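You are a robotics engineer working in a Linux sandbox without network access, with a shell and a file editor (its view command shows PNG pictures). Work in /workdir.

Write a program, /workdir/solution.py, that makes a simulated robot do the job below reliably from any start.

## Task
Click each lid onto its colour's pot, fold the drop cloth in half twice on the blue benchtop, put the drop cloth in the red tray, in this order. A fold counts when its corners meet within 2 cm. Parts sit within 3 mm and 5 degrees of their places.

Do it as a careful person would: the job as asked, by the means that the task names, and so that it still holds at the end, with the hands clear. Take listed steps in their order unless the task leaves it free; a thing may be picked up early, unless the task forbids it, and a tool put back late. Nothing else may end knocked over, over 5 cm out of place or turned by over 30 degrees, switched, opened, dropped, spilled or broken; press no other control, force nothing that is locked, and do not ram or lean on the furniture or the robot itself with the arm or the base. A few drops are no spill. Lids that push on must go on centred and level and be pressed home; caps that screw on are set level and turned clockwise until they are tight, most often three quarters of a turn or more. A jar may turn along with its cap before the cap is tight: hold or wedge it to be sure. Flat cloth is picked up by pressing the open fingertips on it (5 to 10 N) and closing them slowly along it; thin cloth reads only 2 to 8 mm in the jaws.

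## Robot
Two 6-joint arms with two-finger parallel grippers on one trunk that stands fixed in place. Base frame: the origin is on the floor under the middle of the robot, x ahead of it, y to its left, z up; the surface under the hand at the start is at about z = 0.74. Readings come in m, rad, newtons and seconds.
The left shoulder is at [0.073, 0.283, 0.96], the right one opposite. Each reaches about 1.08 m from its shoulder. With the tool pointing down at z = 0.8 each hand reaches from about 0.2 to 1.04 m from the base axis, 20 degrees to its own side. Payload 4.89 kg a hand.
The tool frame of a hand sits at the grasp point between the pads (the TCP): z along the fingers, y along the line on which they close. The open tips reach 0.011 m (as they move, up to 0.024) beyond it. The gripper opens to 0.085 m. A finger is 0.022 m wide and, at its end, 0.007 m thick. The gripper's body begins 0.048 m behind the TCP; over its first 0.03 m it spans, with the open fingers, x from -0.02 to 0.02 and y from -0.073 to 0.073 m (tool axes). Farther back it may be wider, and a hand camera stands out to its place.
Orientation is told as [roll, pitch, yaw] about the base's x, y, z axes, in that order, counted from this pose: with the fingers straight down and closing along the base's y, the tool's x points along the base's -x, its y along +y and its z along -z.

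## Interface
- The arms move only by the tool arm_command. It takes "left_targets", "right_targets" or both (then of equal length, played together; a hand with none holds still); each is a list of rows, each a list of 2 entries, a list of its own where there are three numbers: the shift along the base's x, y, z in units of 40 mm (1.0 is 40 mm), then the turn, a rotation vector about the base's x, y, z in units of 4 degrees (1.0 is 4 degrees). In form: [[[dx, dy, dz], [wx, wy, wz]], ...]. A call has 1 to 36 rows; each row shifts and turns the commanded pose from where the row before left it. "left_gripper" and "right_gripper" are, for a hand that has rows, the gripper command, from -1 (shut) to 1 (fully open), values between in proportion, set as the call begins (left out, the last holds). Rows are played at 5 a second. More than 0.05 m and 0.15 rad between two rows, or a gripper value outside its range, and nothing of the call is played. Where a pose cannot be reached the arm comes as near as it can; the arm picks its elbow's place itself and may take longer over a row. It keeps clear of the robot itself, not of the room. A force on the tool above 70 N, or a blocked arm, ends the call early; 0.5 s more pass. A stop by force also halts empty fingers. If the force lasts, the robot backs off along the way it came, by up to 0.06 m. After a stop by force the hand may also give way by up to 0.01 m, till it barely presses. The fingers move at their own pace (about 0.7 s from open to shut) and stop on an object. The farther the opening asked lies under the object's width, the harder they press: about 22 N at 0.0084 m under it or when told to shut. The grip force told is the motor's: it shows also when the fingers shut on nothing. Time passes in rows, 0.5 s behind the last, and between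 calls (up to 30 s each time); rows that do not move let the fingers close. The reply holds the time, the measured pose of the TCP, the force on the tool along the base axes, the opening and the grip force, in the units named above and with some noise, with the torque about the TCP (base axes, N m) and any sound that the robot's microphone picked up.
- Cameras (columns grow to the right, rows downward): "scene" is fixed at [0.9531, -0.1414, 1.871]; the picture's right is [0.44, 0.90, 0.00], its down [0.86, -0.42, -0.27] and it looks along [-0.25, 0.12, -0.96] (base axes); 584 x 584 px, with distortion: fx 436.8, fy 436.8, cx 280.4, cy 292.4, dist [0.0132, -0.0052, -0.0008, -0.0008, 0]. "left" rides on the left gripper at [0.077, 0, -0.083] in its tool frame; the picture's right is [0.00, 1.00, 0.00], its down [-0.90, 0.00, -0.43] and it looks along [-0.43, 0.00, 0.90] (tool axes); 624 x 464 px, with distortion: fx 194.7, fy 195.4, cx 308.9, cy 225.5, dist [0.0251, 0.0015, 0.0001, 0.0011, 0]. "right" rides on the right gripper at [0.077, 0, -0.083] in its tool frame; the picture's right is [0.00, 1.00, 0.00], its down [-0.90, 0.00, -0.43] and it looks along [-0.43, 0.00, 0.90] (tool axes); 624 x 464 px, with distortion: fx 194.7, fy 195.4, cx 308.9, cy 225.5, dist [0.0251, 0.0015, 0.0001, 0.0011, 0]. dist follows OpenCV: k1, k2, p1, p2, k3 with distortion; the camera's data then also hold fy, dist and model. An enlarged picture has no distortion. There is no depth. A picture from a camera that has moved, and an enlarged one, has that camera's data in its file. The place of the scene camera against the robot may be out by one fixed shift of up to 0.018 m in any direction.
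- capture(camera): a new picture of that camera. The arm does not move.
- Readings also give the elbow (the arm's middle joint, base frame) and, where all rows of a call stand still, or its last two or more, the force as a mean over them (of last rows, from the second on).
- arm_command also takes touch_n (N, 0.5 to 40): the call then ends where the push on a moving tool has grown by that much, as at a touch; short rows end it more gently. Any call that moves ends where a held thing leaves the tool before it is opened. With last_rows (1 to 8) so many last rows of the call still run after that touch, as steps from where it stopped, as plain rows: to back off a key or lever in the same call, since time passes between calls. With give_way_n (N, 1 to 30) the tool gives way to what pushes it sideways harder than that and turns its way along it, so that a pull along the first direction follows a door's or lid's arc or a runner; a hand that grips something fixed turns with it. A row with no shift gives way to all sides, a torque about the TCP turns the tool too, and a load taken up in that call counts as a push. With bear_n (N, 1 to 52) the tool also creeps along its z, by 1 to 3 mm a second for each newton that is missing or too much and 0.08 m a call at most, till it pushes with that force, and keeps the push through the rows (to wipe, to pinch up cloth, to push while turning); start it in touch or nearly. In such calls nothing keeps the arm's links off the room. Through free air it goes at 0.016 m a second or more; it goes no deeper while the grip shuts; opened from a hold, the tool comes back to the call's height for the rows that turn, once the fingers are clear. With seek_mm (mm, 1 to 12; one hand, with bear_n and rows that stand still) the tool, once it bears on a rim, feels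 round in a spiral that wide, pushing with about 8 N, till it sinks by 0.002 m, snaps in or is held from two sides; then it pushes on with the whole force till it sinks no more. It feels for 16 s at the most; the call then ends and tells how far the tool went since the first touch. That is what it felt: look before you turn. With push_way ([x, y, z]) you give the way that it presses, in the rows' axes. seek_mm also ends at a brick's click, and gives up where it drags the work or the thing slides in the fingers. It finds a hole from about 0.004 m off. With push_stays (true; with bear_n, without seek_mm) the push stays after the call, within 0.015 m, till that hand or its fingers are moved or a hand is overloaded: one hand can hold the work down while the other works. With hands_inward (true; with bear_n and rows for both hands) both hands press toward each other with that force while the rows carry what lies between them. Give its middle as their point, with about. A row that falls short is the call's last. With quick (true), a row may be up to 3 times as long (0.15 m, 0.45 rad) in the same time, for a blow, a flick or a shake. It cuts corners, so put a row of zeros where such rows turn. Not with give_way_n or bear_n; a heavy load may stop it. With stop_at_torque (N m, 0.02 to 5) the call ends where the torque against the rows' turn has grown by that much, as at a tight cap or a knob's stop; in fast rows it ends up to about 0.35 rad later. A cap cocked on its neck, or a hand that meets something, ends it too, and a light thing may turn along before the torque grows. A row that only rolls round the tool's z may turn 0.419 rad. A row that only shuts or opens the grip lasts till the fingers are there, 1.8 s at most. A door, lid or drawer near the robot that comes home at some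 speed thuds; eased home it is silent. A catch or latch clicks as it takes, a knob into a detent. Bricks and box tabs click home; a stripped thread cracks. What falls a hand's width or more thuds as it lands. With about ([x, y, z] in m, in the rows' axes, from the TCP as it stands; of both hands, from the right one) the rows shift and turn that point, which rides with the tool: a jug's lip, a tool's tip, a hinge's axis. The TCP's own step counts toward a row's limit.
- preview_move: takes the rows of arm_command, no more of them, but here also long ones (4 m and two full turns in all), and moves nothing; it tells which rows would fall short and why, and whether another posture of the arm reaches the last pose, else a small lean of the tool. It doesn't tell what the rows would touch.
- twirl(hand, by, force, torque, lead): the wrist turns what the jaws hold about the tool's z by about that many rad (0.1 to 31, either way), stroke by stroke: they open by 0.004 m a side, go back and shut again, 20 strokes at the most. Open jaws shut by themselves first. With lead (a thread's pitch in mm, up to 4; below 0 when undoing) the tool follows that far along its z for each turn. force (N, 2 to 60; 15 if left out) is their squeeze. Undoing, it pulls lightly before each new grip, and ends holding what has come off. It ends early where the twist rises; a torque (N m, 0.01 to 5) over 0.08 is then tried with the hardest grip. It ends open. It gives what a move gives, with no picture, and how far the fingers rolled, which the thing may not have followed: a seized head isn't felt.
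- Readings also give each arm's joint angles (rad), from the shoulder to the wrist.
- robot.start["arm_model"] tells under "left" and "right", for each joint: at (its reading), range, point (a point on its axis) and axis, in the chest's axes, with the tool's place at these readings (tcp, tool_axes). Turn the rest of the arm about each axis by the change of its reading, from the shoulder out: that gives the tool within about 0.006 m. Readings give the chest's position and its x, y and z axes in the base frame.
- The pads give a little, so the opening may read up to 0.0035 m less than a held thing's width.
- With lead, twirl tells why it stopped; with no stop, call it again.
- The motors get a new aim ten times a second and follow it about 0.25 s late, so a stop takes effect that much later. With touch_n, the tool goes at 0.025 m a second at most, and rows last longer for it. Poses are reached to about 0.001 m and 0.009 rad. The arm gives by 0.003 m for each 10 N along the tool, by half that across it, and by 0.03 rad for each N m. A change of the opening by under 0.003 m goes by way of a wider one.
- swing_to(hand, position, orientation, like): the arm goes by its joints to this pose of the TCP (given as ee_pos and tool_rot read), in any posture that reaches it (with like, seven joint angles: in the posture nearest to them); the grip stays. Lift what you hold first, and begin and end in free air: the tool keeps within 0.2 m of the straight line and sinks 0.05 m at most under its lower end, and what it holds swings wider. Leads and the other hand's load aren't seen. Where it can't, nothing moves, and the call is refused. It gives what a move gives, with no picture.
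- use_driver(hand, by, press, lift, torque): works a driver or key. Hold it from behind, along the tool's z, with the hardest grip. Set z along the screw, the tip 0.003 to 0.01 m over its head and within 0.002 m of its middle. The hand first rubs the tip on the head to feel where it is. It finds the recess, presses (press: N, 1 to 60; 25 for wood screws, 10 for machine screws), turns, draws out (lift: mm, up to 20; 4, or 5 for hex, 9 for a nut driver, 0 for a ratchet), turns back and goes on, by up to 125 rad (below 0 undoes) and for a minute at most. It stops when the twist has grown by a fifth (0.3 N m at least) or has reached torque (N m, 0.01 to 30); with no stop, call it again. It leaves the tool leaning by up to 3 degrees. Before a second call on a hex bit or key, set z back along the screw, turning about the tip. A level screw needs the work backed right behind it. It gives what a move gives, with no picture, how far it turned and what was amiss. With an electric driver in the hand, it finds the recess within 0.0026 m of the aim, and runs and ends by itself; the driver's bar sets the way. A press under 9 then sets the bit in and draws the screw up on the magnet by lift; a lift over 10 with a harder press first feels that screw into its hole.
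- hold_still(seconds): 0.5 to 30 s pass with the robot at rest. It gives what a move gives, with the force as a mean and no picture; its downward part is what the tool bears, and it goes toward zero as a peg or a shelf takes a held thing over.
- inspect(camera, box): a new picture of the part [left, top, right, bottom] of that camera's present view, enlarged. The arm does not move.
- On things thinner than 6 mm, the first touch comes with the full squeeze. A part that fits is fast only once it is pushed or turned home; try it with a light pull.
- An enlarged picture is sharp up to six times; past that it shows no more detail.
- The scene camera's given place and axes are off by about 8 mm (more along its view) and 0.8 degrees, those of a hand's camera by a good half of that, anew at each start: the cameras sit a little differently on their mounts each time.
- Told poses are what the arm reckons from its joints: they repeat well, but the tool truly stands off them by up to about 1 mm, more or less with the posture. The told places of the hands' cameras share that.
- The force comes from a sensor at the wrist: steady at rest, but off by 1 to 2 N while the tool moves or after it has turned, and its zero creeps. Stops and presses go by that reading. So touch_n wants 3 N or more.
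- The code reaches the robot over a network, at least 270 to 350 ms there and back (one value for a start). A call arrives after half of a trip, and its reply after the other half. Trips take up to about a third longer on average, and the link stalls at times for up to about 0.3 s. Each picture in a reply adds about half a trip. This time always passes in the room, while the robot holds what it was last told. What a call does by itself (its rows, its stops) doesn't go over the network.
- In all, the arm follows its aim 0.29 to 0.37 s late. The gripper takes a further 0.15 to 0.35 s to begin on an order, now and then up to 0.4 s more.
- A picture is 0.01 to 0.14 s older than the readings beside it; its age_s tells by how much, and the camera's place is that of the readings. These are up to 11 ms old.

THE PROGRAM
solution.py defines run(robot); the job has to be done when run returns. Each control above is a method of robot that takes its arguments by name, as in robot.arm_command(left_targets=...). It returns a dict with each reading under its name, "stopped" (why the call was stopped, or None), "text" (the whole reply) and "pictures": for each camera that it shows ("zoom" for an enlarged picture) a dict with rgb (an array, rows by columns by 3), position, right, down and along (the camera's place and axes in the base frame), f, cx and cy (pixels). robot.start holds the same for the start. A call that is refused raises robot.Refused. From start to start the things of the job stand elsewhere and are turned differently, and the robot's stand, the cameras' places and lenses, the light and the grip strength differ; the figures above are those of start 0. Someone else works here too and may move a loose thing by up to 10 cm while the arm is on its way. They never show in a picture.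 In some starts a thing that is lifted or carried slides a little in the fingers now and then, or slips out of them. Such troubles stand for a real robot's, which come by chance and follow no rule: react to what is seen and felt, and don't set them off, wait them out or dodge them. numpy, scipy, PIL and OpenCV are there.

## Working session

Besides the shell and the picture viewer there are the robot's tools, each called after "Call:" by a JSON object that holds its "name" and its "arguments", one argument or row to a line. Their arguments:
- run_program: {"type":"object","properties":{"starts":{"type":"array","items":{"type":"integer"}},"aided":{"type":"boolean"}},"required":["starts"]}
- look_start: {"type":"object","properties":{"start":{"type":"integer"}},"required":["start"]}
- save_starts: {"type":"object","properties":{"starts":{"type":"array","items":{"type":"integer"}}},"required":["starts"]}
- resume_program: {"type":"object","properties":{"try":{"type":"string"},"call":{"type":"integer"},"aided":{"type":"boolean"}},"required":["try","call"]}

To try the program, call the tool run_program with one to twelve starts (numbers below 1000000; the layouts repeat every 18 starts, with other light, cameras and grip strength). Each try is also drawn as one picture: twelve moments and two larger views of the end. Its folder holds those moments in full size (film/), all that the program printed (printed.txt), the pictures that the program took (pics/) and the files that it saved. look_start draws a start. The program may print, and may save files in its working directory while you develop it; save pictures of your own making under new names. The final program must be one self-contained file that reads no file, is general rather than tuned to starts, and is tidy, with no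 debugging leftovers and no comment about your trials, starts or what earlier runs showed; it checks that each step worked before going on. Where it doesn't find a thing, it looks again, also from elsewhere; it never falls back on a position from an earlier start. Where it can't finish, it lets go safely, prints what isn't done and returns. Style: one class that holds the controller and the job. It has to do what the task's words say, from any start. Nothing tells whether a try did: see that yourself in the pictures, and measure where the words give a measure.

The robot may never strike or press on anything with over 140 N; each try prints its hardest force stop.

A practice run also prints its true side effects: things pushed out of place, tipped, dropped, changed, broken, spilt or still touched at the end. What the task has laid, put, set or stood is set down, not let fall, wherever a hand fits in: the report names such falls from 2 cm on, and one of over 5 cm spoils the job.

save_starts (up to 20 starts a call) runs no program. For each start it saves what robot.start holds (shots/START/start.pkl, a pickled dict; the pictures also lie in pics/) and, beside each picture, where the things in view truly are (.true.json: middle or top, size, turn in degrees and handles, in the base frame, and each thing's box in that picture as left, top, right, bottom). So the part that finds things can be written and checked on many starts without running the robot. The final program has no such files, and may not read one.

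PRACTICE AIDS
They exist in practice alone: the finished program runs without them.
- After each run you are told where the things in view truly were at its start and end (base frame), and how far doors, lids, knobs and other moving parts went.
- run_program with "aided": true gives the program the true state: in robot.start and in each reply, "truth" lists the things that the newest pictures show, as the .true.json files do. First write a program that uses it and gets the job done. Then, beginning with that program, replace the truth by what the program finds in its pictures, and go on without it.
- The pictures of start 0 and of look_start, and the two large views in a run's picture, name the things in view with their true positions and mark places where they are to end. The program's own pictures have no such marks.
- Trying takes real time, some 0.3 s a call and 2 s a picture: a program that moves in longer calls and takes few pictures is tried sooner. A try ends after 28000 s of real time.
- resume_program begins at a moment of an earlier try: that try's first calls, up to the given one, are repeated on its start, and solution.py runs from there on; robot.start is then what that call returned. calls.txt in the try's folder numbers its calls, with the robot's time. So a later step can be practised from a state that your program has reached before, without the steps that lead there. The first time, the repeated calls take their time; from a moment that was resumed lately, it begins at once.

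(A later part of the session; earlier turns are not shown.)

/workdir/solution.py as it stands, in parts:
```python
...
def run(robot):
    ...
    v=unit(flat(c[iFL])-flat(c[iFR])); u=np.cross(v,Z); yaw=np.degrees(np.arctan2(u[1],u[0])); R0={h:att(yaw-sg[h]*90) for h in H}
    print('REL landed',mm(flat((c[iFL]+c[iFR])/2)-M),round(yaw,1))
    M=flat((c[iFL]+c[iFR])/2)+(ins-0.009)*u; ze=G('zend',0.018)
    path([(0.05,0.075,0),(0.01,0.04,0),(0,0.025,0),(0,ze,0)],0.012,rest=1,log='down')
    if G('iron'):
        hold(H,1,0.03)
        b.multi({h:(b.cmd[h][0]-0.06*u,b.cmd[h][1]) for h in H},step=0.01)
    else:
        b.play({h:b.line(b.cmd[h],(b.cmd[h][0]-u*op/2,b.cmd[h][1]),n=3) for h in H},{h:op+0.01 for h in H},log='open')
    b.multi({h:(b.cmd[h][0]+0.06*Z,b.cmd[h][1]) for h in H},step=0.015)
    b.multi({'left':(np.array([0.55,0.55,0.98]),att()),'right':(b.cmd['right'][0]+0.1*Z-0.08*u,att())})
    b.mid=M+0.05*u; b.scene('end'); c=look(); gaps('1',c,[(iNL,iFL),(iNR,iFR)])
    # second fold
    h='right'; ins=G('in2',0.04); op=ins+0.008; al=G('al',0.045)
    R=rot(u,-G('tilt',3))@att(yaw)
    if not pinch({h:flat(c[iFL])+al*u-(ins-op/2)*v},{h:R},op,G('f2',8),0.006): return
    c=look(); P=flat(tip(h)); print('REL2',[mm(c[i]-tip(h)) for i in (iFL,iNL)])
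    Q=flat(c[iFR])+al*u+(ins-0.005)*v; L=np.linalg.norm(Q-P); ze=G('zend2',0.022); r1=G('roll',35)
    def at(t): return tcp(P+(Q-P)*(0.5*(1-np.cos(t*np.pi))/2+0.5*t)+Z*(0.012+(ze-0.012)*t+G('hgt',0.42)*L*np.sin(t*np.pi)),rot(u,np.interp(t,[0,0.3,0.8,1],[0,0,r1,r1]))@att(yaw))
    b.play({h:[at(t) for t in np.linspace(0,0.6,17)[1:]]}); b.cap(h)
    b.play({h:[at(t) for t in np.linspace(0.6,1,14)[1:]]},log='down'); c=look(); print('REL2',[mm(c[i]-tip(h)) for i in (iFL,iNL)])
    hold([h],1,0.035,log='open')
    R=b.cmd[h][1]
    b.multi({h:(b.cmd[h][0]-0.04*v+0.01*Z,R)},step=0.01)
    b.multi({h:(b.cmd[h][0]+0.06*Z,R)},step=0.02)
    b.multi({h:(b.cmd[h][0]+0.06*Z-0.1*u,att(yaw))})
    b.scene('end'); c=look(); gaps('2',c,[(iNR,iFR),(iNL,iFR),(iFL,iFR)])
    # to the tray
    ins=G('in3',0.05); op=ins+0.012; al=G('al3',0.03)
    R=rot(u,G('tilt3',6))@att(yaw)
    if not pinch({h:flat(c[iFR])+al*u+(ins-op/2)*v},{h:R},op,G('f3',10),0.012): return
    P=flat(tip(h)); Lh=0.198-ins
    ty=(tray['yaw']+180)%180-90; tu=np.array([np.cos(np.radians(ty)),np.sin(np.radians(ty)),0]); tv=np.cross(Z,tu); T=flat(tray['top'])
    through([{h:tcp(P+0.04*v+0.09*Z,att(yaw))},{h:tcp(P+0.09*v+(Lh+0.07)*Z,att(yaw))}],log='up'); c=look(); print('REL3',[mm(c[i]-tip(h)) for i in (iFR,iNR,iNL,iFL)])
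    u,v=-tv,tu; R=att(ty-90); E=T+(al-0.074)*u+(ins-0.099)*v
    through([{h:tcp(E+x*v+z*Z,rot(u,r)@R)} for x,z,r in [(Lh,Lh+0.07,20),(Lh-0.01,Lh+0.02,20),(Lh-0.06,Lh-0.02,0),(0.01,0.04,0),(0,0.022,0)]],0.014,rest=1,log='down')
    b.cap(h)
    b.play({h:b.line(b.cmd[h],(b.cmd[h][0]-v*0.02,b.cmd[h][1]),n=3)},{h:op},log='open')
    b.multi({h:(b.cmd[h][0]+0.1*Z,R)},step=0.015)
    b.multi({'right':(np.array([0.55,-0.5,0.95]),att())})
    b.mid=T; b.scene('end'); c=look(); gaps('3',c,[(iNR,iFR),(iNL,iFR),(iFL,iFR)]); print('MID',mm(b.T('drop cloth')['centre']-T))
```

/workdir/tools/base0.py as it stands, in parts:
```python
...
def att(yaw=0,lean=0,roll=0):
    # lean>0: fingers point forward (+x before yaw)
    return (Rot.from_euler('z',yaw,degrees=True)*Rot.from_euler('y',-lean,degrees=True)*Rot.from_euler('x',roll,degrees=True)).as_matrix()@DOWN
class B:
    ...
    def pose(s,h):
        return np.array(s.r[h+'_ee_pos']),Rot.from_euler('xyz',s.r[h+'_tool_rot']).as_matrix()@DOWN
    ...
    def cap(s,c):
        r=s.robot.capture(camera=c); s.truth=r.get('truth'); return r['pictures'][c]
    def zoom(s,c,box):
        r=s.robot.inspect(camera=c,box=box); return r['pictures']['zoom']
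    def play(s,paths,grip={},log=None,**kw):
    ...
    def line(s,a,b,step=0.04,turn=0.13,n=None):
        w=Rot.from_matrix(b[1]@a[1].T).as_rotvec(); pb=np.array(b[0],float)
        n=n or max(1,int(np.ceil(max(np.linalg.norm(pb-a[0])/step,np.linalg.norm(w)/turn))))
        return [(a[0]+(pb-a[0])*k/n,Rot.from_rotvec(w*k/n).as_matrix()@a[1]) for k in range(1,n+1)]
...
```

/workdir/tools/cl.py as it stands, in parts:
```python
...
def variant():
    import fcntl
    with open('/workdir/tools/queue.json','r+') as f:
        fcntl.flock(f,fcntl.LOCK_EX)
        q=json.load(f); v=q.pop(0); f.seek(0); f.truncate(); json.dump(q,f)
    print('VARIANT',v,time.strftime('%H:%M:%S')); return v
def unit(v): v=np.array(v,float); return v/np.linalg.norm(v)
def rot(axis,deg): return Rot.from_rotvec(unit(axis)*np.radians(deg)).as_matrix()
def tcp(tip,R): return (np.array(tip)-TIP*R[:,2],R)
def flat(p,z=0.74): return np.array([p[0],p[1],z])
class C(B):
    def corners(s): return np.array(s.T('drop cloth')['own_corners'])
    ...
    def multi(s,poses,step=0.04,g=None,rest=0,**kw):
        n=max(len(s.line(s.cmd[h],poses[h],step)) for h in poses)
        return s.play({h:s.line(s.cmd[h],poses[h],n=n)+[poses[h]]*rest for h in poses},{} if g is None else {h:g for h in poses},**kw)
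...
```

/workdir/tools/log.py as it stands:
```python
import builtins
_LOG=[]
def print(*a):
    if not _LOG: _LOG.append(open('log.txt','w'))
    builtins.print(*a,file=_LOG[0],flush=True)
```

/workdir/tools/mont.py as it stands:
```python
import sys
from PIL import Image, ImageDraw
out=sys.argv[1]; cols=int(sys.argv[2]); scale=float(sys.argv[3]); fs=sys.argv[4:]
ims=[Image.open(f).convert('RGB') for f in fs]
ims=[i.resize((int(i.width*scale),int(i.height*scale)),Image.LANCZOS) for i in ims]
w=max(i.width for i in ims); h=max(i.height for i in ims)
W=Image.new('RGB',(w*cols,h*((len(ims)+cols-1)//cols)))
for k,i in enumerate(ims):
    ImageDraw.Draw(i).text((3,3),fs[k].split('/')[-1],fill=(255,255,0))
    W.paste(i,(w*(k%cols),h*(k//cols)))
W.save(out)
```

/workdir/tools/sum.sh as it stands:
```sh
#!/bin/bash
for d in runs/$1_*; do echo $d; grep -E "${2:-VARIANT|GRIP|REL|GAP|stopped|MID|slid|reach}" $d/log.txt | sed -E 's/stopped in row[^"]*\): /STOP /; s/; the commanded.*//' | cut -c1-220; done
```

```bash
cd /workdir && cat > tools/e11.py <<'EOF'
def reach_of(op): return np.interp(op,[0,0.021,0.042,0.051,0.064,0.085],[0.0242,0.0245,0.0225,0.021,0.0182,0.011])
def run(robot):
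    V=variant(); b=C(robot); H=('left','right'); G=V.get
    def look():
        for cam in ('right','scene','left'):
            b.cap(cam)
            if b.T('drop cloth'): return b.corners()
    tray=b.T('cloth tray')
    c=b.corners(); b.mid=mid=c.mean(0); xb=b.T('blue benchtop')['top'][0]-0.35
    iFL,iFR,iNL,iNR=[int(np.argmax((c[:,:2]-mid[:2])@s)) for s in ([1,1],[1,-1],[-1,1],[-1,-1])]
    FL,FR,NL,NR=[flat(c[i]) for i in (iFL,iFR,iNL,iNR)]
    v=unit(NL-NR); u=np.cross(v,Z); yaw=np.degrees(np.arctan2(u[1],u[0]))
    tip=lambda h: b.pose(h)[0]+b.pose(h)[1][:,2]*TIP
    def hold(H,n,g,**kw): b.play({h:[b.cmd[h]]*n for h in H},{} if g is None else {h:g for h in H},**kw)
    def mm(d): return np.round(1000*np.array([u,v,Z])@d).astype(int).tolist()
    def gaps(tag,c,pairs): print('GAP',tag,[mm(c[i]-c[j]) for i,j in pairs],b.T('drop cloth')['top_z'],b.T('drop cloth')['lies_open'],time.strftime('%H:%M:%S'))
    sg={'left':1,'right':-1}; iF={'left':iFL,'right':iFR}; iN={'left':iNL,'right':iNR}
    def GH(k,d): 
        x=G(k,d); return dict(zip(H,x if isinstance(x,list) else [x,x]))
    def pinch(P,R0,op,f,z):
        H=list(P)
        b.multi({h:tcp(P[h]+0.04*Z,R0[h]) for h in H},g=op,rest=2)
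        f0={h:b.r[h+'_force'][2] for h in H}
        b.multi({h:tcp(P[h]+(z+reach_of(op)-TIP)*Z,R0[h]) for h in H},step=0.01,rest=1,log='above')
        for h in H:
            hold([h],2,None,bear_n=max(1,f+f0[h]),push_way=[0,0,-1],log='bear')
            hold([h],2,0.0005,bear_n=max(1,f+f0[h]),push_way=[0,0,-1],log='close')
        for h in H: b.cmd[h]=b.pose(h)
        b.multi({h:(b.cmd[h][0]+0.012*Z,R0[h]) for h in H},g=0,step=0.005,rest=1,log='lift')
        for h in H: b.cmd[h]=b.pose(h)
        print('GRIP',[(h,b.r[h+'_opening'],b.r[h+'_finger_force']) for h in H])
        return all(b.r[h+'_opening']>0.0005 for h in H)
    def through(poses,step=0.015,rest=0,log=None):
        H=list(poses[0]); paths={h:[] for h in H}
        for T in poses:
            A={h:paths[h][-1] if paths[h] else b.cmd[h] for h in H}
            n=max(len(b.line(A[h],T[h],step)) for h in H)
            for h in H: paths[h]+=b.line(A[h],T[h],n=n)
        b.play({h:paths[h]+[paths[h][-1]]*rest for h in H},log=log)
    ins=G('in',0.034); op=ins+0.008; s=G('s',0.013); diag=G('diag',0)
    if diag:
        turn={h:sg[h]*45 for h in H}; off={h:lambda d,h=h:d*unit(u-sg[h]*v) for h in H}
    else:
        turn={h:-sg[h]*90 for h in H}; off={h:lambda d,h=h:d*u-sg[h]*s*v for h in H}
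    R0={h:att(yaw+turn[h]) for h in H}
    if not pinch({h:flat(c[iN[h]])+off[h](ins-op/2) for h in H},R0,op,7,0.001): return
    M=flat((tip('left')+tip('right'))/2); D=np.linalg.norm(tip('left')-tip('right'))-0.004
    def path(pts,step=0.015,rest=0,log=None):
        through([{h:tcp(M+x*u+sg[h]*D/2*v+z*Z,rot(v,-l)@R0[h]) for h in H} for x,z,l in pts],step,rest,log)
    Lh=0.297-(0.015 if diag else ins)
    path([(0.04,0.1,0),(0.08,Lh+0.02,0)],0.025)
    M=flat([xb+0.065,M[1]+0.05]); u=np.array([1.,0,0]); v=np.cross(Z,u); R0={h:att(turn[h]) for h in H}
    path([(0,Lh+0.02,0),(0.02,Lh,0),(0.06,Lh-0.02,0),(0.18,Lh-0.13,10),(0.14,0.11,10)],0.014); c=look()
    v=unit(flat(c[iFL])-flat(c[iFR])); u=np.cross(v,Z); yaw=np.degrees(np.arctan2(u[1],u[0])); R0={h:att(yaw+turn[h]) for h in H}
    print('REL landed',mm(flat((c[iFL]+c[iFR])/2)-M),round(yaw,1),'D',D)
    M=flat((c[iFL]+c[iFR])/2)+(0.015 if diag else ins)*u; ze=GH('zend',0.018); ro=GH('roll1',0)
    through([{h:tcp(M+x*u+sg[h]*D/2*v+max(z,ze[h])*Z,rot(v,-ro[h])@R0[h]) for h in H} for x,z in [(0.05,0.075),(0.01,0.04),(0,0.025),(0,0)]],0.012,rest=1,log='down')
    for h in H: b.zoom(h,[165,115,455,345])
    out=GH('out',op/2)
    b.play({h:b.line(b.cmd[h],(b.cmd[h][0]-u*out[h],b.cmd[h][1]),n=3) for h in H},{h:op+0.01 if ro[h]==0 else 0.03 for h in H},log='open')
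    b.multi({h:(b.cmd[h][0]+0.03*Z,b.cmd[h][1]) for h in H},step=0.015)
    b.multi({h:tcp(M+sg[h]*(D/2+0.06)*v+0.04*Z,R0[h]) for h in H},g=0.085)
    for h in H: b.zoom(h,[215,165,405,335])
    c=look(); gaps('1',c,[(iNL,iFL),(iNR,iFR)])
EOF
cat tools/log.py tools/base0.py tools/cl.py tools/e11.py > solution.py
cat > tools/queue.json <<'EOF'
[{"zend":[0.03,0.04]},
{"zend":0.025,"roll1":[40,-40]},
{"diag":1,"in":0.04,"zend":[0.012,0.022],"out":0},
{"s":0.05,"zend":[0.018,0.028]},
{"zend":[0.012,0.025],"out":0},
{"s":0.004,"zend":[0.018,0.028]}]
EOF
```

```text
(no output)
```

Call:
{"name": "run_program", "arguments": {
  "starts": [1,19,37,55,73,91],
  "aided": true
}}

```text
start 1: the program ran to its end; ended at 40 s after 19 calls; force stops 0; side effects: none; picture: runs/015_start1/film.png
truly, at the start (base frame, m): red pot lid middle [0.741, 0.264, 0.746], turned 4.0 degrees; orange pot lid middle [0.611, 0.209, 0.746], turned -29.0 degrees; yellow pot lid middle [0.692, 0.331, 0.746], turned -31.0 degrees; green pot lid middle [0.667, 0.42, 0.746], turned -95.0 degrees; blue pot lid middle [0.74, 0.511, 0.746], turned -67.0 degrees; purple pot lid middle [0.765, 0.349, 0.746], turned -170.0 degrees; pink pot lid middle [0.822, 0.455, 0.746], turned 171.0 degrees; black pot lid middle [0.596, 0.325, 0.746], turned -121.0 degrees; drop cloth middle [0.79, -0.09, 0.741], its own corners [[0.638, 0.107, 0.741], [0.643, -0.29, 0.741], [0.94, -0.283, 0.741], [0.935, 0.105, 0.741]], 100% lying open; blue benchtop top [0.935, -0.05, 0.74], turned 0.0 degrees; cloth tray top [0.901, -0.447, 0.744], turned -88.0 degrees; paint pot set middle [0.865, 0.285, 0.758], turned -90.0 degrees; red tray middle [0.901, -0.447, 0.755], turned -88.0 degrees
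truly, at the end (base frame, m): red pot lid middle [0.741, 0.264, 0.746], turned 4.0 degrees; orange pot lid middle [0.611, 0.209, 0.746], turned -29.0 degrees; yellow pot lid middle [0.692, 0.331, 0.746], turned -31.0 degrees; green pot lid middle [0.667, 0.42, 0.746], turned -95.0 degrees; blue pot lid middle [0.74, 0.511, 0.746], turned -67.0 degrees; purple pot lid middle [0.765, 0.349, 0.746], turned -170.0 degrees; pink pot lid middle [0.822, 0.455, 0.746], turned 171.0 degrees; black pot lid middle [0.596, 0.325, 0.746], turned -121.0 degrees; drop cloth middle [0.776, -0.034, 0.742], its own corners [[0.706, 0.161, 0.741], [0.7, -0.215, 0.745], [0.72, -0.235, 0.741], [0.711, 0.159, 0.741]], 51% lying open; blue benchtop top [0.935, -0.05, 0.74], turned 0.0 degrees; cloth tray top [0.901, -0.447, 0.744], turned -88.0 degrees; paint pot set middle [0.865, 0.285, 0.758], turned -90.0 degrees; red tray middle [0.901, -0.447, 0.755], turned -88.0 degrees

start 19: the program ran to its end; ended at 43 s after 19 calls; force stops 0; side effects: none; picture: runs/015_start19/film.png
truly, at the start (base frame, m): red pot lid middle [0.741, 0.264, 0.746], turned 4.0 degrees; orange pot lid middle [0.611, 0.209, 0.746], turned -29.0 degrees; yellow pot lid middle [0.692, 0.331, 0.746], turned -31.0 degrees; green pot lid middle [0.667, 0.42, 0.746], turned -95.0 degrees; blue pot lid middle [0.74, 0.511, 0.746], turned -67.0 degrees; purple pot lid middle [0.765, 0.349, 0.746], turned -170.0 degrees; pink pot lid middle [0.822, 0.455, 0.746], turned 171.0 degrees; black pot lid middle [0.596, 0.325, 0.746], turned -121.0 degrees; drop cloth middle [0.79, -0.09, 0.741], its own corners [[0.638, 0.107, 0.741], [0.643, -0.29, 0.741], [0.94, -0.283, 0.741],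 [0.935, 0.105, 0.741]], 100% lying open; blue benchtop top [0.935, -0.05, 0.74], turned 0.0 degrees; cloth tray top [0.901, -0.447, 0.744], turned -88.0 degrees; paint pot set middle [0.865, 0.285, 0.758], turned -90.0 degrees
truly, at the end (base frame, m): red pot lid middle [0.741, 0.264, 0.746], turned 4.0 degrees; orange pot lid middle [0.611, 0.209, 0.746], turned -29.0 degrees; yellow pot lid middle [0.692, 0.331, 0.746], turned -31.0 degrees; green pot lid middle [0.667, 0.42, 0.746], turned -95.0 degrees; blue pot lid middle [0.74, 0.511, 0.746], turned -67.0 degrees; purple pot lid middle [0.765, 0.349, 0.746], turned -170.0 degrees; pink pot lid middle [0.822, 0.455, 0.746], turned 171.0 degrees; black pot lid middle [0.596, 0.325, 0.746], turned -121.0 degrees; drop cloth middle [0.724, -0.04, 0.742], its own corners [[0.665, 0.158, 0.743], [0.656, -0.236, 0.743], [0.65, -0.237, 0.741], [0.654, 0.158, 0.741]], 52% lying open; blue benchtop top [0.935, -0.05, 0.74], turned 0.0 degrees; cloth tray top [0.901, -0.447, 0.744], turned -88.0 degrees; paint pot set middle [0.865, 0.285, 0.758], turned -90.0 degrees; red tray middle [0.901, -0.447, 0.755], turned -88.0 degrees

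start 37: the program ran to its end; ended at 37 s after 19 calls; force stops 0; side effects: none; picture: runs/015_start37/film.png
truly, at the start (base frame, m): red pot lid middle [0.741, 0.264, 0.746], turned 4.0 degrees; orange pot lid middle [0.611, 0.209, 0.746], turned -29.0 degrees; yellow pot lid middle [0.692, 0.331, 0.746], turned -31.0 degrees; green pot lid middle [0.667, 0.42, 0.746], turned -95.0 degrees; blue pot lid middle [0.74, 0.511, 0.746], turned -67.0 degrees; purple pot lid middle [0.765, 0.349, 0.746], turned -170.0 degrees; pink pot lid middle [0.822, 0.455, 0.746], turned 171.0 degrees; black pot lid middle [0.596, 0.325, 0.746], turned -121.0 degrees; drop cloth middle [0.79, -0.09, 0.741], its own corners [[0.638, 0.107, 0.741], [0.643, -0.29, 0.741], [0.94, -0.283, 0.741], [0.935, 0.105, 0.741]], 100% lying open; blue benchtop top [0.935, -0.05, 0.74], turned 0.0 degrees; cloth tray top [0.901, -0.447, 0.744], turned -88.0 degrees; paint pot set middle [0.865, 0.285, 0.758], turned -90.0 degrees
truly, at the end (base frame, m): red pot lid middle [0.741, 0.264, 0.746], turned 4.0 degrees; orange pot lid middle [0.611, 0.209, 0.746], turned -29.0 degrees; yellow pot lid middle [0.692, 0.331, 0.746], turned -31.0 degrees; green pot lid middle [0.667, 0.42, 0.746], turned -95.0 degrees; blue pot lid middle [0.74, 0.511, 0.746], turned -67.0 degrees; purple pot lid middle [0.765, 0.349, 0.746], turned -170.0 degrees; pink pot lid middle [0.822, 0.455, 0.746], turned 171.0 degrees; black pot lid middle [0.596, 0.325, 0.746], turned -121.0 degrees; drop cloth middle [0.729, -0.041, 0.742], its own corners [[0.663, 0.15, 0.743], [0.655, -0.233, 0.745], [0.655, -0.239, 0.741], [0.661, 0.158, 0.741]], 51% lying open; blue benchtop top [0.935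, -0.05, 0.74], turned 0.0 degrees; cloth tray top [0.901, -0.447, 0.744], turned -88.0 degrees; paint pot set middle [0.865, 0.285, 0.758], turned -90.0 degrees; red tray middle [0.901, -0.447, 0.755], turned -88.0 degrees

start 55: the program ran to its end; ended at 39 s after 19 calls; force stops 0; side effects: none; picture: runs/015_start55/film.png
truly, at the start (base frame, m): red pot lid middle [0.741, 0.264, 0.746], turned 4.0 degrees; orange pot lid middle [0.611, 0.209, 0.746], turned -29.0 degrees; yellow pot lid middle [0.692, 0.331, 0.746], turned -31.0 degrees; green pot lid middle [0.667, 0.42, 0.746], turned -95.0 degrees; blue pot lid middle [0.74, 0.511, 0.746], turned -67.0 degrees; purple pot lid middle [0.765, 0.349, 0.746], turned -170.0 degrees; pink pot lid middle [0.822, 0.455, 0.746], turned 171.0 degrees; black pot lid middle [0.596, 0.325, 0.746], turned -121.0 degrees; drop cloth middle [0.79, -0.09, 0.741], its own corners [[0.638, 0.107, 0.741], [0.643, -0.29, 0.741], [0.94, -0.283, 0.741], [0.935, 0.105, 0.741]], 100% lying open; blue benchtop top [0.935, -0.05, 0.74], turned 0.0 degrees; cloth tray top [0.901, -0.447, 0.744], turned -88.0 degrees; paint pot set middle [0.865, 0.285, 0.758], turned -90.0 degrees; red tray middle [0.901, -0.447, 0.755], turned -88.0 degrees
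truly, at the end (base frame, m): red pot lid middle [0.741, 0.264, 0.746], turned 4.0 degrees; orange pot lid middle [0.611, 0.209, 0.746], turned -29.0 degrees; yellow pot lid middle [0.692, 0.331, 0.746], turned -31.0 degrees; green pot lid middle [0.667, 0.42, 0.746], turned -95.0 degrees; blue pot lid middle [0.74, 0.511, 0.746], turned -67.0 degrees; purple pot lid middle [0.765, 0.349, 0.746], turned -170.0 degrees; pink pot lid middle [0.822, 0.455, 0.746], turned 171.0 degrees; black pot lid middle [0.596, 0.325, 0.746], turned -121.0 degrees; drop cloth middle [0.727, -0.044, 0.742], its own corners [[0.654, 0.151, 0.743], [0.668, -0.244, 0.743], [0.662, -0.243, 0.741], [0.654, 0.153, 0.741]], 51% lying open; blue benchtop top [0.935, -0.05, 0.74], turned 0.0 degrees; cloth tray top [0.901, -0.447, 0.744], turned -88.0 degrees; paint pot set middle [0.865, 0.285, 0.758], turned -90.0 degrees; red tray middle [0.901, -0.447, 0.755], turned -88.0 degrees

start 73: the program ran to its end; ended at 39 s after 19 calls; force stops 0; side effects: none; picture: runs/015_start73/film.png
truly, at the start (base frame, m): red pot lid middle [0.741, 0.264, 0.746], turned 4.0 degrees; orange pot lid middle [0.611, 0.209, 0.746], turned -29.0 degrees; yellow pot lid middle [0.692, 0.331, 0.746], turned -31.0 degrees; green pot lid middle [0.667, 0.42, 0.746], turned -95.0 degrees; blue pot lid middle [0.74, 0.511, 0.746], turned -67.0 degrees; purple pot lid middle [0.765, 0.349, 0.746], turned -170.0 degrees; pink pot lid middle [0.822, 0.455, 0.746], turned 171.0 degrees; black pot lid middle [0.596, 0.325, 0.746], turned -121.0 degrees; drop cloth middle [0.79, -0.09, 0.741], its own corners [[0.638, 0.107, 0.741], [0.643, -0.29, 0.741], [0.94, -0.283, 0.741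], [0.935, 0.105, 0.741]], 100% lying open; blue benchtop top [0.935, -0.05, 0.74], turned 0.0 degrees; cloth tray top [0.901, -0.447, 0.744], turned -88.0 degrees
truly, at the end (base frame, m): red pot lid middle [0.741, 0.264, 0.746], turned 4.0 degrees; orange pot lid middle [0.611, 0.209, 0.746], turned -29.0 degrees; yellow pot lid middle [0.692, 0.331, 0.746], turned -31.0 degrees; green pot lid middle [0.667, 0.42, 0.746], turned -95.0 degrees; blue pot lid middle [0.74, 0.511, 0.746], turned -67.0 degrees; purple pot lid middle [0.765, 0.349, 0.746], turned -170.0 degrees; pink pot lid middle [0.822, 0.455, 0.746], turned 171.0 degrees; black pot lid middle [0.596, 0.325, 0.746], turned -121.0 degrees; drop cloth middle [0.732, -0.043, 0.742], its own corners [[0.663, 0.152, 0.743], [0.673, -0.24, 0.743], [0.666, -0.243, 0.741], [0.656, 0.153, 0.741]], 51% lying open; blue benchtop top [0.935, -0.05, 0.74], turned 0.0 degrees; cloth tray top [0.901, -0.447, 0.744], turned -88.0 degrees; paint pot set middle [0.865, 0.285, 0.758], turned -90.0 degrees; red tray middle [0.901, -0.447, 0.755], turned -88.0 degrees

start 91: the program ran to its end; ended at 39 s after 19 calls; force stops 0; side effects: none; picture: runs/015_start91/film.png
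truly, at the start (base frame, m): red pot lid middle [0.741, 0.264, 0.746], turned 4.0 degrees; orange pot lid middle [0.611, 0.209, 0.746], turned -29.0 degrees; yellow pot lid middle [0.692, 0.331, 0.746], turned -31.0 degrees; green pot lid middle [0.667, 0.42, 0.746], turned -95.0 degrees; blue pot lid middle [0.74, 0.511, 0.746], turned -67.0 degrees; purple pot lid middle [0.765, 0.349, 0.746], turned -170.0 degrees; pink pot lid middle [0.822, 0.455, 0.746], turned 171.0 degrees; black pot lid middle [0.596, 0.325, 0.746], turned -121.0 degrees; drop cloth middle [0.79, -0.09, 0.741], its own corners [[0.638, 0.107, 0.741], [0.643, -0.29, 0.741], [0.94, -0.283, 0.741], [0.935, 0.105, 0.741]], 100% lying open; blue benchtop top [0.935, -0.05, 0.74], turned 0.0 degrees; cloth tray top [0.901, -0.447, 0.744], turned -88.0 degrees; paint pot set middle [0.865, 0.285, 0.758], turned -90.0 degrees
truly, at the end (base frame, m): red pot lid middle [0.741, 0.264, 0.746], turned 4.0 degrees; orange pot lid middle [0.611, 0.209, 0.746], turned -29.0 degrees; yellow pot lid middle [0.692, 0.331, 0.746], turned -31.0 degrees; green pot lid middle [0.667, 0.42, 0.746], turned -95.0 degrees; blue pot lid middle [0.74, 0.511, 0.746], turned -67.0 degrees; purple pot lid middle [0.765, 0.349, 0.746], turned -170.0 degrees; pink pot lid middle [0.822, 0.455, 0.746], turned 171.0 degrees; black pot lid middle [0.596, 0.325, 0.746], turned -121.0 degrees; drop cloth middle [0.731, -0.044, 0.742], its own corners [[0.668, 0.152, 0.744], [0.674, -0.242, 0.743], [0.664, -0.243, 0.741], [0.655, 0.153, 0.741]], 51% lying open; blue benchtop top [0.935, -0.05, 0.74], turned 0.0 degrees; cloth tray top [0.901, -0.447, 0.744], turned -88.0 degrees; paint pot set middle [0.865, 0.285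, 0.758], turned -90.0 degrees; red tray middle [0.901, -0.447, 0.755], turned -88.0 degrees
```

```bash
cd /workdir && bash tools/sum.sh 015; for s in 1 19 37 55 73 91; do ls runs/015_start$s/pics/*zoom.png ; done | tr '\n' ' ' > /tmp/l; python3 tools/mont.py /tmp/m.png 4 0.5 $(cat /tmp/l)
```

```text
runs/015_start1
VARIANT {'diag': 1, 'in': 0.04, 'zend': [0.012, 0.022], 'out': 0} 23:00:59
GRIP [('left', 0.0023, 7.8), ('right', 0.0021, 21.4)]
REL landed [65, -3, 0] 1.3 D 0.36701624753835743
GAP 1 [[-5, 2, 0], [-20, 20, 4]] 0.755 0.51 23:02:54
runs/015_start19
VARIANT {'s': 0.004, 'zend': [0.018, 0.028]} 23:01:00
GRIP [('left', 0.0026, 30.9), ('right', 0.0026, 30.6)]
REL landed [2, 2, 0] -0.4 D 0.38611329739768413
GAP 1 [[11, 0, 2], [6, 1, 2]] 0.754 0.52 23:02:52
runs/015_start37
VARIANT {'s': 0.05, 'zend': [0.018, 0.028]} 23:00:59
GRIP [('left', 0.0023, 33.1), ('right', 0.0023, 33.1)]
REL landed [8, 1, 0] -0.7 D 0.29233858370366733
GAP 1 [[2, -8, 2], [0, 6, 4]] 0.756 0.51 23:02:37
runs/015_start55
VARIANT {'zend': [0.03, 0.04]} 23:00:59
GRIP [('left', 0.0025, 25.8), ('right', 0.0025, 25.8)]
REL landed [8, -4, 0] 1.2 D 0.3666690212827349
GAP 1 [[0, -2, 2], [6, -1, 2]] 0.754 0.51 23:02:37
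runs/015_start73
VARIANT {'zend': 0.025, 'roll1': [40, -40]} 23:00:59
GRIP [('left', 0.0025, 34.2), ('right', 0.0025, 33.8)]
REL landed [11, -3, 0] 1.4 D 0.3657722774431192
GAP 1 [[7, -1, 2], [7, 3, 2]] 0.753 0.51 23:02:40
runs/015_start91
VARIANT {'zend': [0.012, 0.025], 'out': 0} 23:00:59
GRIP [('left', 0.0024, 23.9), ('right', 0.0024, 23.9)]
REL landed [9, -4, 0] 1.3 D 0.3664896731467793
GAP 1 [[13, -1, 3], [10, 1, 2]] 0.755 0.51 23:02:34
```

View /tmp/m.png

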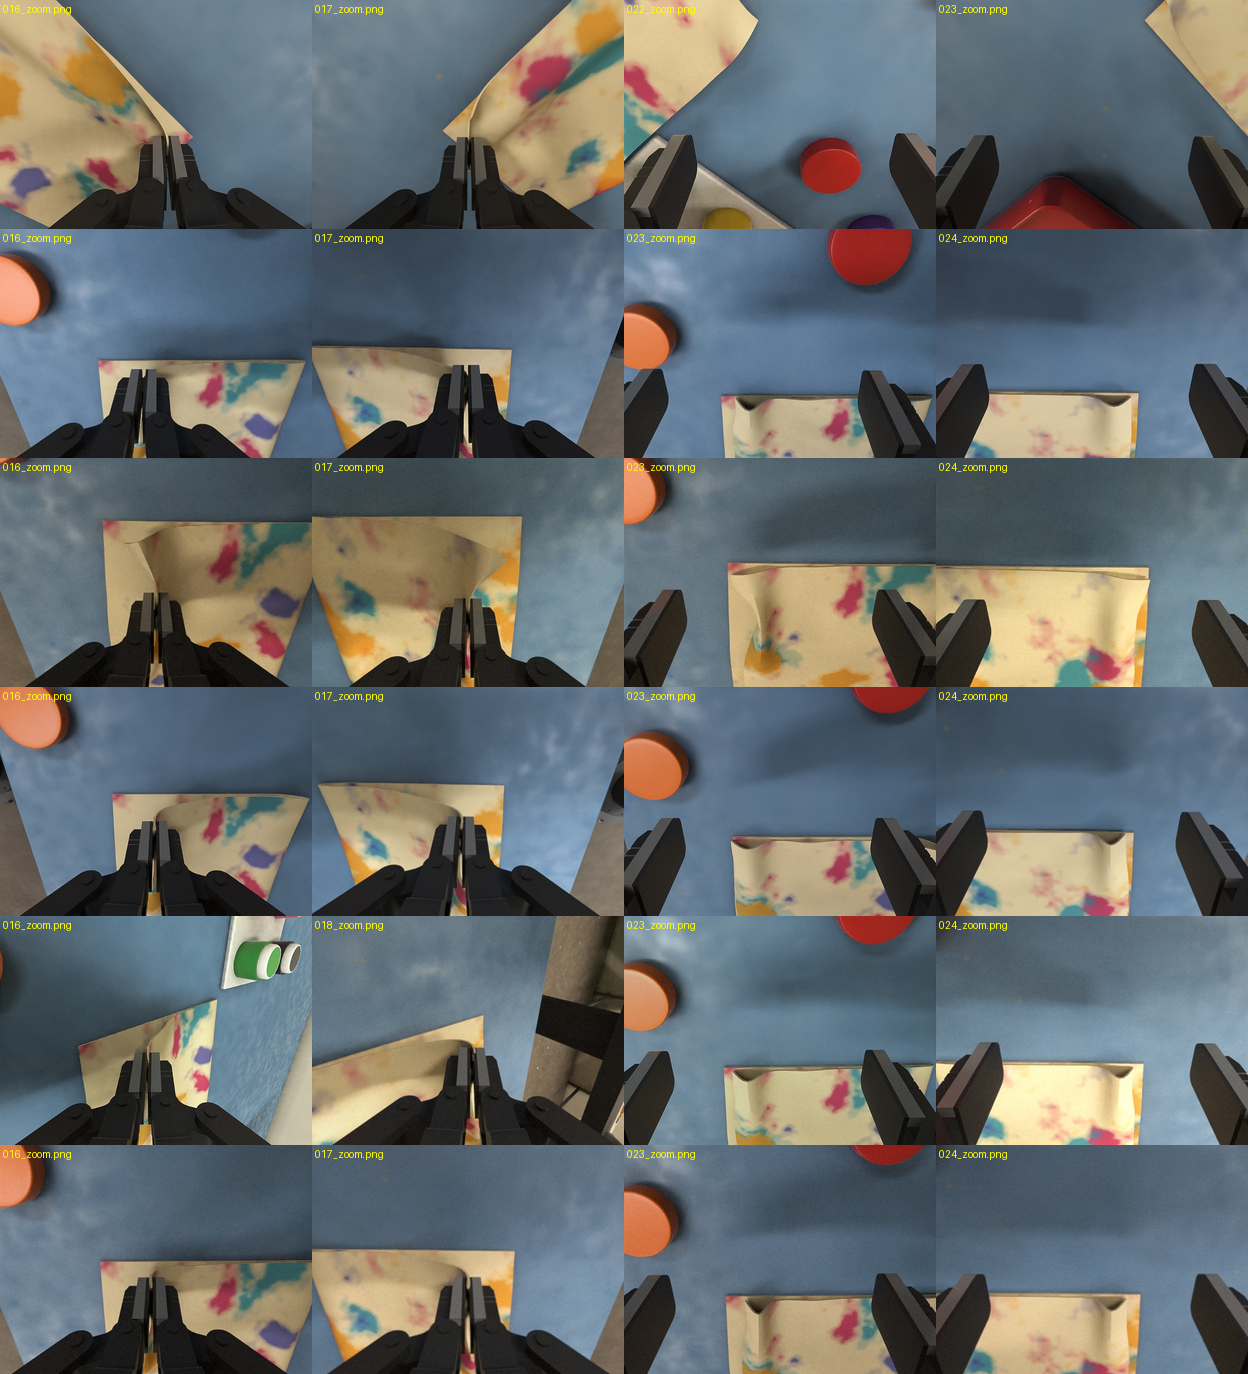

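```bash
cd /workdir && python3 - <<'EOF'
s=open('tools/e11.py').read()
s=s[:s.index("    for h in H: b.zoom(h,[165,115,455,345])")]
s=s.replace("s=G('s',0.013)","s=G('s',0.035)").replace("GH('zend',0.018)","GH('zend',0.028)").replace("(0.015 if diag else ins)*u","(ins-0.002)*u")
s+='''    b.play({h:b.line(b.cmd[h],(b.cmd[h][0]-u*op/2,b.cmd[h][1]),n=3) for h in H},{h:op+0.01 for h in H},log='open')
    b.multi({h:(b.cmd[h][0]+0.06*Z,b.cmd[h][1]) for h in H},step=0.02)
    b.multi({'left':(np.array([0.55,0.55,0.98]),att()),'right':(b.cmd['right'][0]+0.1*Z-0.08*u,att())})
    b.mid=M+0.05*u; c=look(); gaps('1',c,[(iNL,iFL),(iNR,iFR)])
    # second fold
    h='right'; ins=G('in2',0.04); op=ins+0.008; al=G('al',0.062)
    R=rot(u,-G('tilt',3.5))@att(yaw)
    if not pinch({h:flat(c[iFL])+al*u-(ins-op/2)*v},{h:R},op,G('f2',8),0.001): return
    c=look(); P=flat(tip(h)); print('REL2',[mm(c[i]-tip(h)) for i in (iFL,iNL)])
    Q=flat(c[iFR])+al*u+(ins+G('short',0.002))*v; L=np.linalg.norm(Q-P); ze=G('zend2',0.025); r1=G('roll',35)
    def at(t): return tcp(P+(Q-P)*(0.5*(1-np.cos(t*np.pi))/2+0.5*t)+Z*(0.012+(ze-0.012)*t+G('hgt',0.42)*L*np.sin(t*np.pi)),rot(u,np.interp(t,[0,0.3,0.8,1],[0,0,r1,r1]))@att(yaw))
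    b.play({h:[at(t) for t in np.linspace(0,1,29)[1:]]},log='down')
    hold([h],1,0.035,log='open')
    R=b.cmd[h][1]; p=b.cmd[h][0]
    through([{h:(p-0.04*v+0.01*Z,R)},{h:(p-0.05*v+0.06*Z,R)}],0.012)
    b.multi({h:(b.cmd[h][0]-0.1*u,att(yaw))},g=0.085)
    c=look(); gaps('2',c,[(iNR,iFR),(iNL,iFR),(iFL,iFR)])
    def pat(tag):
        P=flat(c[iFR],c[iFR][2])+0.016*u+0.016*v; R=att(np.degrees(np.arctan2(u[1],u[0])))
        b.multi({h:tcp(P+0.06*Z,R)},g=0.012); b.multi({h:tcp(P+0.001*Z,R)},step=0.01,rest=3,log='pat'); b.multi({h:tcp(P+0.08*Z,R)},step=0.02)
        gaps(tag,look(),[(iNR,iFR),(iNL,iFR),(iFL,iFR)])
    # to the tray
    tests=G('tests')
    for k,(al,ins,out,tilt,f) in enumerate(tests):
        op=ins+out
        R=rot(u,tilt)@att(yaw); e=min(c@v)-c[iFR]@v
        pinch({h:flat(c[iFR])+al*u+(e+ins-op/2)*v},{h:R},op,f,0.002)
        P=flat(tip(h)); b.multi({h:tcp(P+0.015*v+0.06*Z,att(yaw))},step=0.012); c=look(); print('REL3',tests[k],[mm(c[i]-tip(h)) for i in (iFR,iNR,iNL,iFL)])
        if k==len(tests)-1: break
        b.multi({h:tcp(P+0.025*Z,att(yaw))},step=0.012)
        b.play({h:b.line(b.cmd[h],(b.cmd[h][0]-v*0.02,b.cmd[h][1]),n=3)},{h:op},log='open')
        b.multi({h:(b.cmd[h][0]+0.05*Z,att(yaw))},step=0.015); c=look(); gaps('again',c,[(iNR,iFR),(iNL,iFR),(iFL,iFR)])
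    Lh=0.198-ins
    ty=(tray['yaw']+180)%180-90; tu=np.array([np.cos(np.radians(ty)),np.sin(np.radians(ty)),0]); tv=np.cross(Z,tu); T=flat(tray['top'])
    through([{h:tcp(P+0.04*v+0.09*Z,att(yaw))},{h:tcp(P+0.09*v+(Lh+0.07)*Z,att(yaw))}],log='up')
    u,v=-tv,tu; R=att(ty-90); E=T+(al-0.074)*u+(ins-0.099)*v
    through([{h:tcp(E+x*v+z*Z,rot(u,r)@R)} for x,z,r in [(Lh,Lh+0.07,20),(Lh-0.01,Lh+0.02,20),(Lh-0.06,Lh-0.02,0),(0.01,0.04,0),(0,0.028,0)]],0.014,rest=1,log='down')
    b.play({h:b.line(b.cmd[h],(b.cmd[h][0]-v*0.02,b.cmd[h][1]),n=3)},{h:op},log='open')
    b.multi({h:(b.cmd[h][0]+0.1*Z,R)},step=0.015,g=0.06)
    c=look(); gaps('3',c,[(iNR,iFR),(iNL,iFR),(iFL,iFR)]); print('MID',mm(b.T('drop cloth')['centre']-T))
    pat('patted')
'''
open('tools/e12.py','w').write(s)
EOF
cat tools/log.py tools/base0.py tools/cl.py tools/e12.py > solution.py
cat > tools/queue.json <<'EOF'
[{"roll":35,"tests":[[0.06,0.04,0.01,6,10],[0.06,0.04,0.01,6,10],[0.06,0.04,0.01,6,10]]},
{"roll":20,"tests":[[0.06,0.05,0.01,6,10],[0.06,0.05,0.01,6,10],[0.06,0.05,0.01,6,10]]},
{"roll":0,"tests":[[0.05,0.045,0.01,8,10],[0.05,0.045,0.01,8,10],[0.05,0.045,0.01,8,10]]},
{"roll":35,"in2":0.05,"tests":[[0.06,0.06,0.01,5,10],[0.06,0.06,0.01,5,10],[0.06,0.06,0.01,5,10]]},
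{"roll":35,"al":0.052,"tests":[[0.04,0.045,0.01,6,14],[0.04,0.045,0.01,6,14],[0.04,0.045,0.01,6,14]]},
{"roll":35,"al":0.072,"tests":[[0.07,0.045,0.01,4,7],[0.07,0.045,0.01,4,7],[0.07,0.045,0.01,4,7]]}]
EOF
```

```text
(no output)
```

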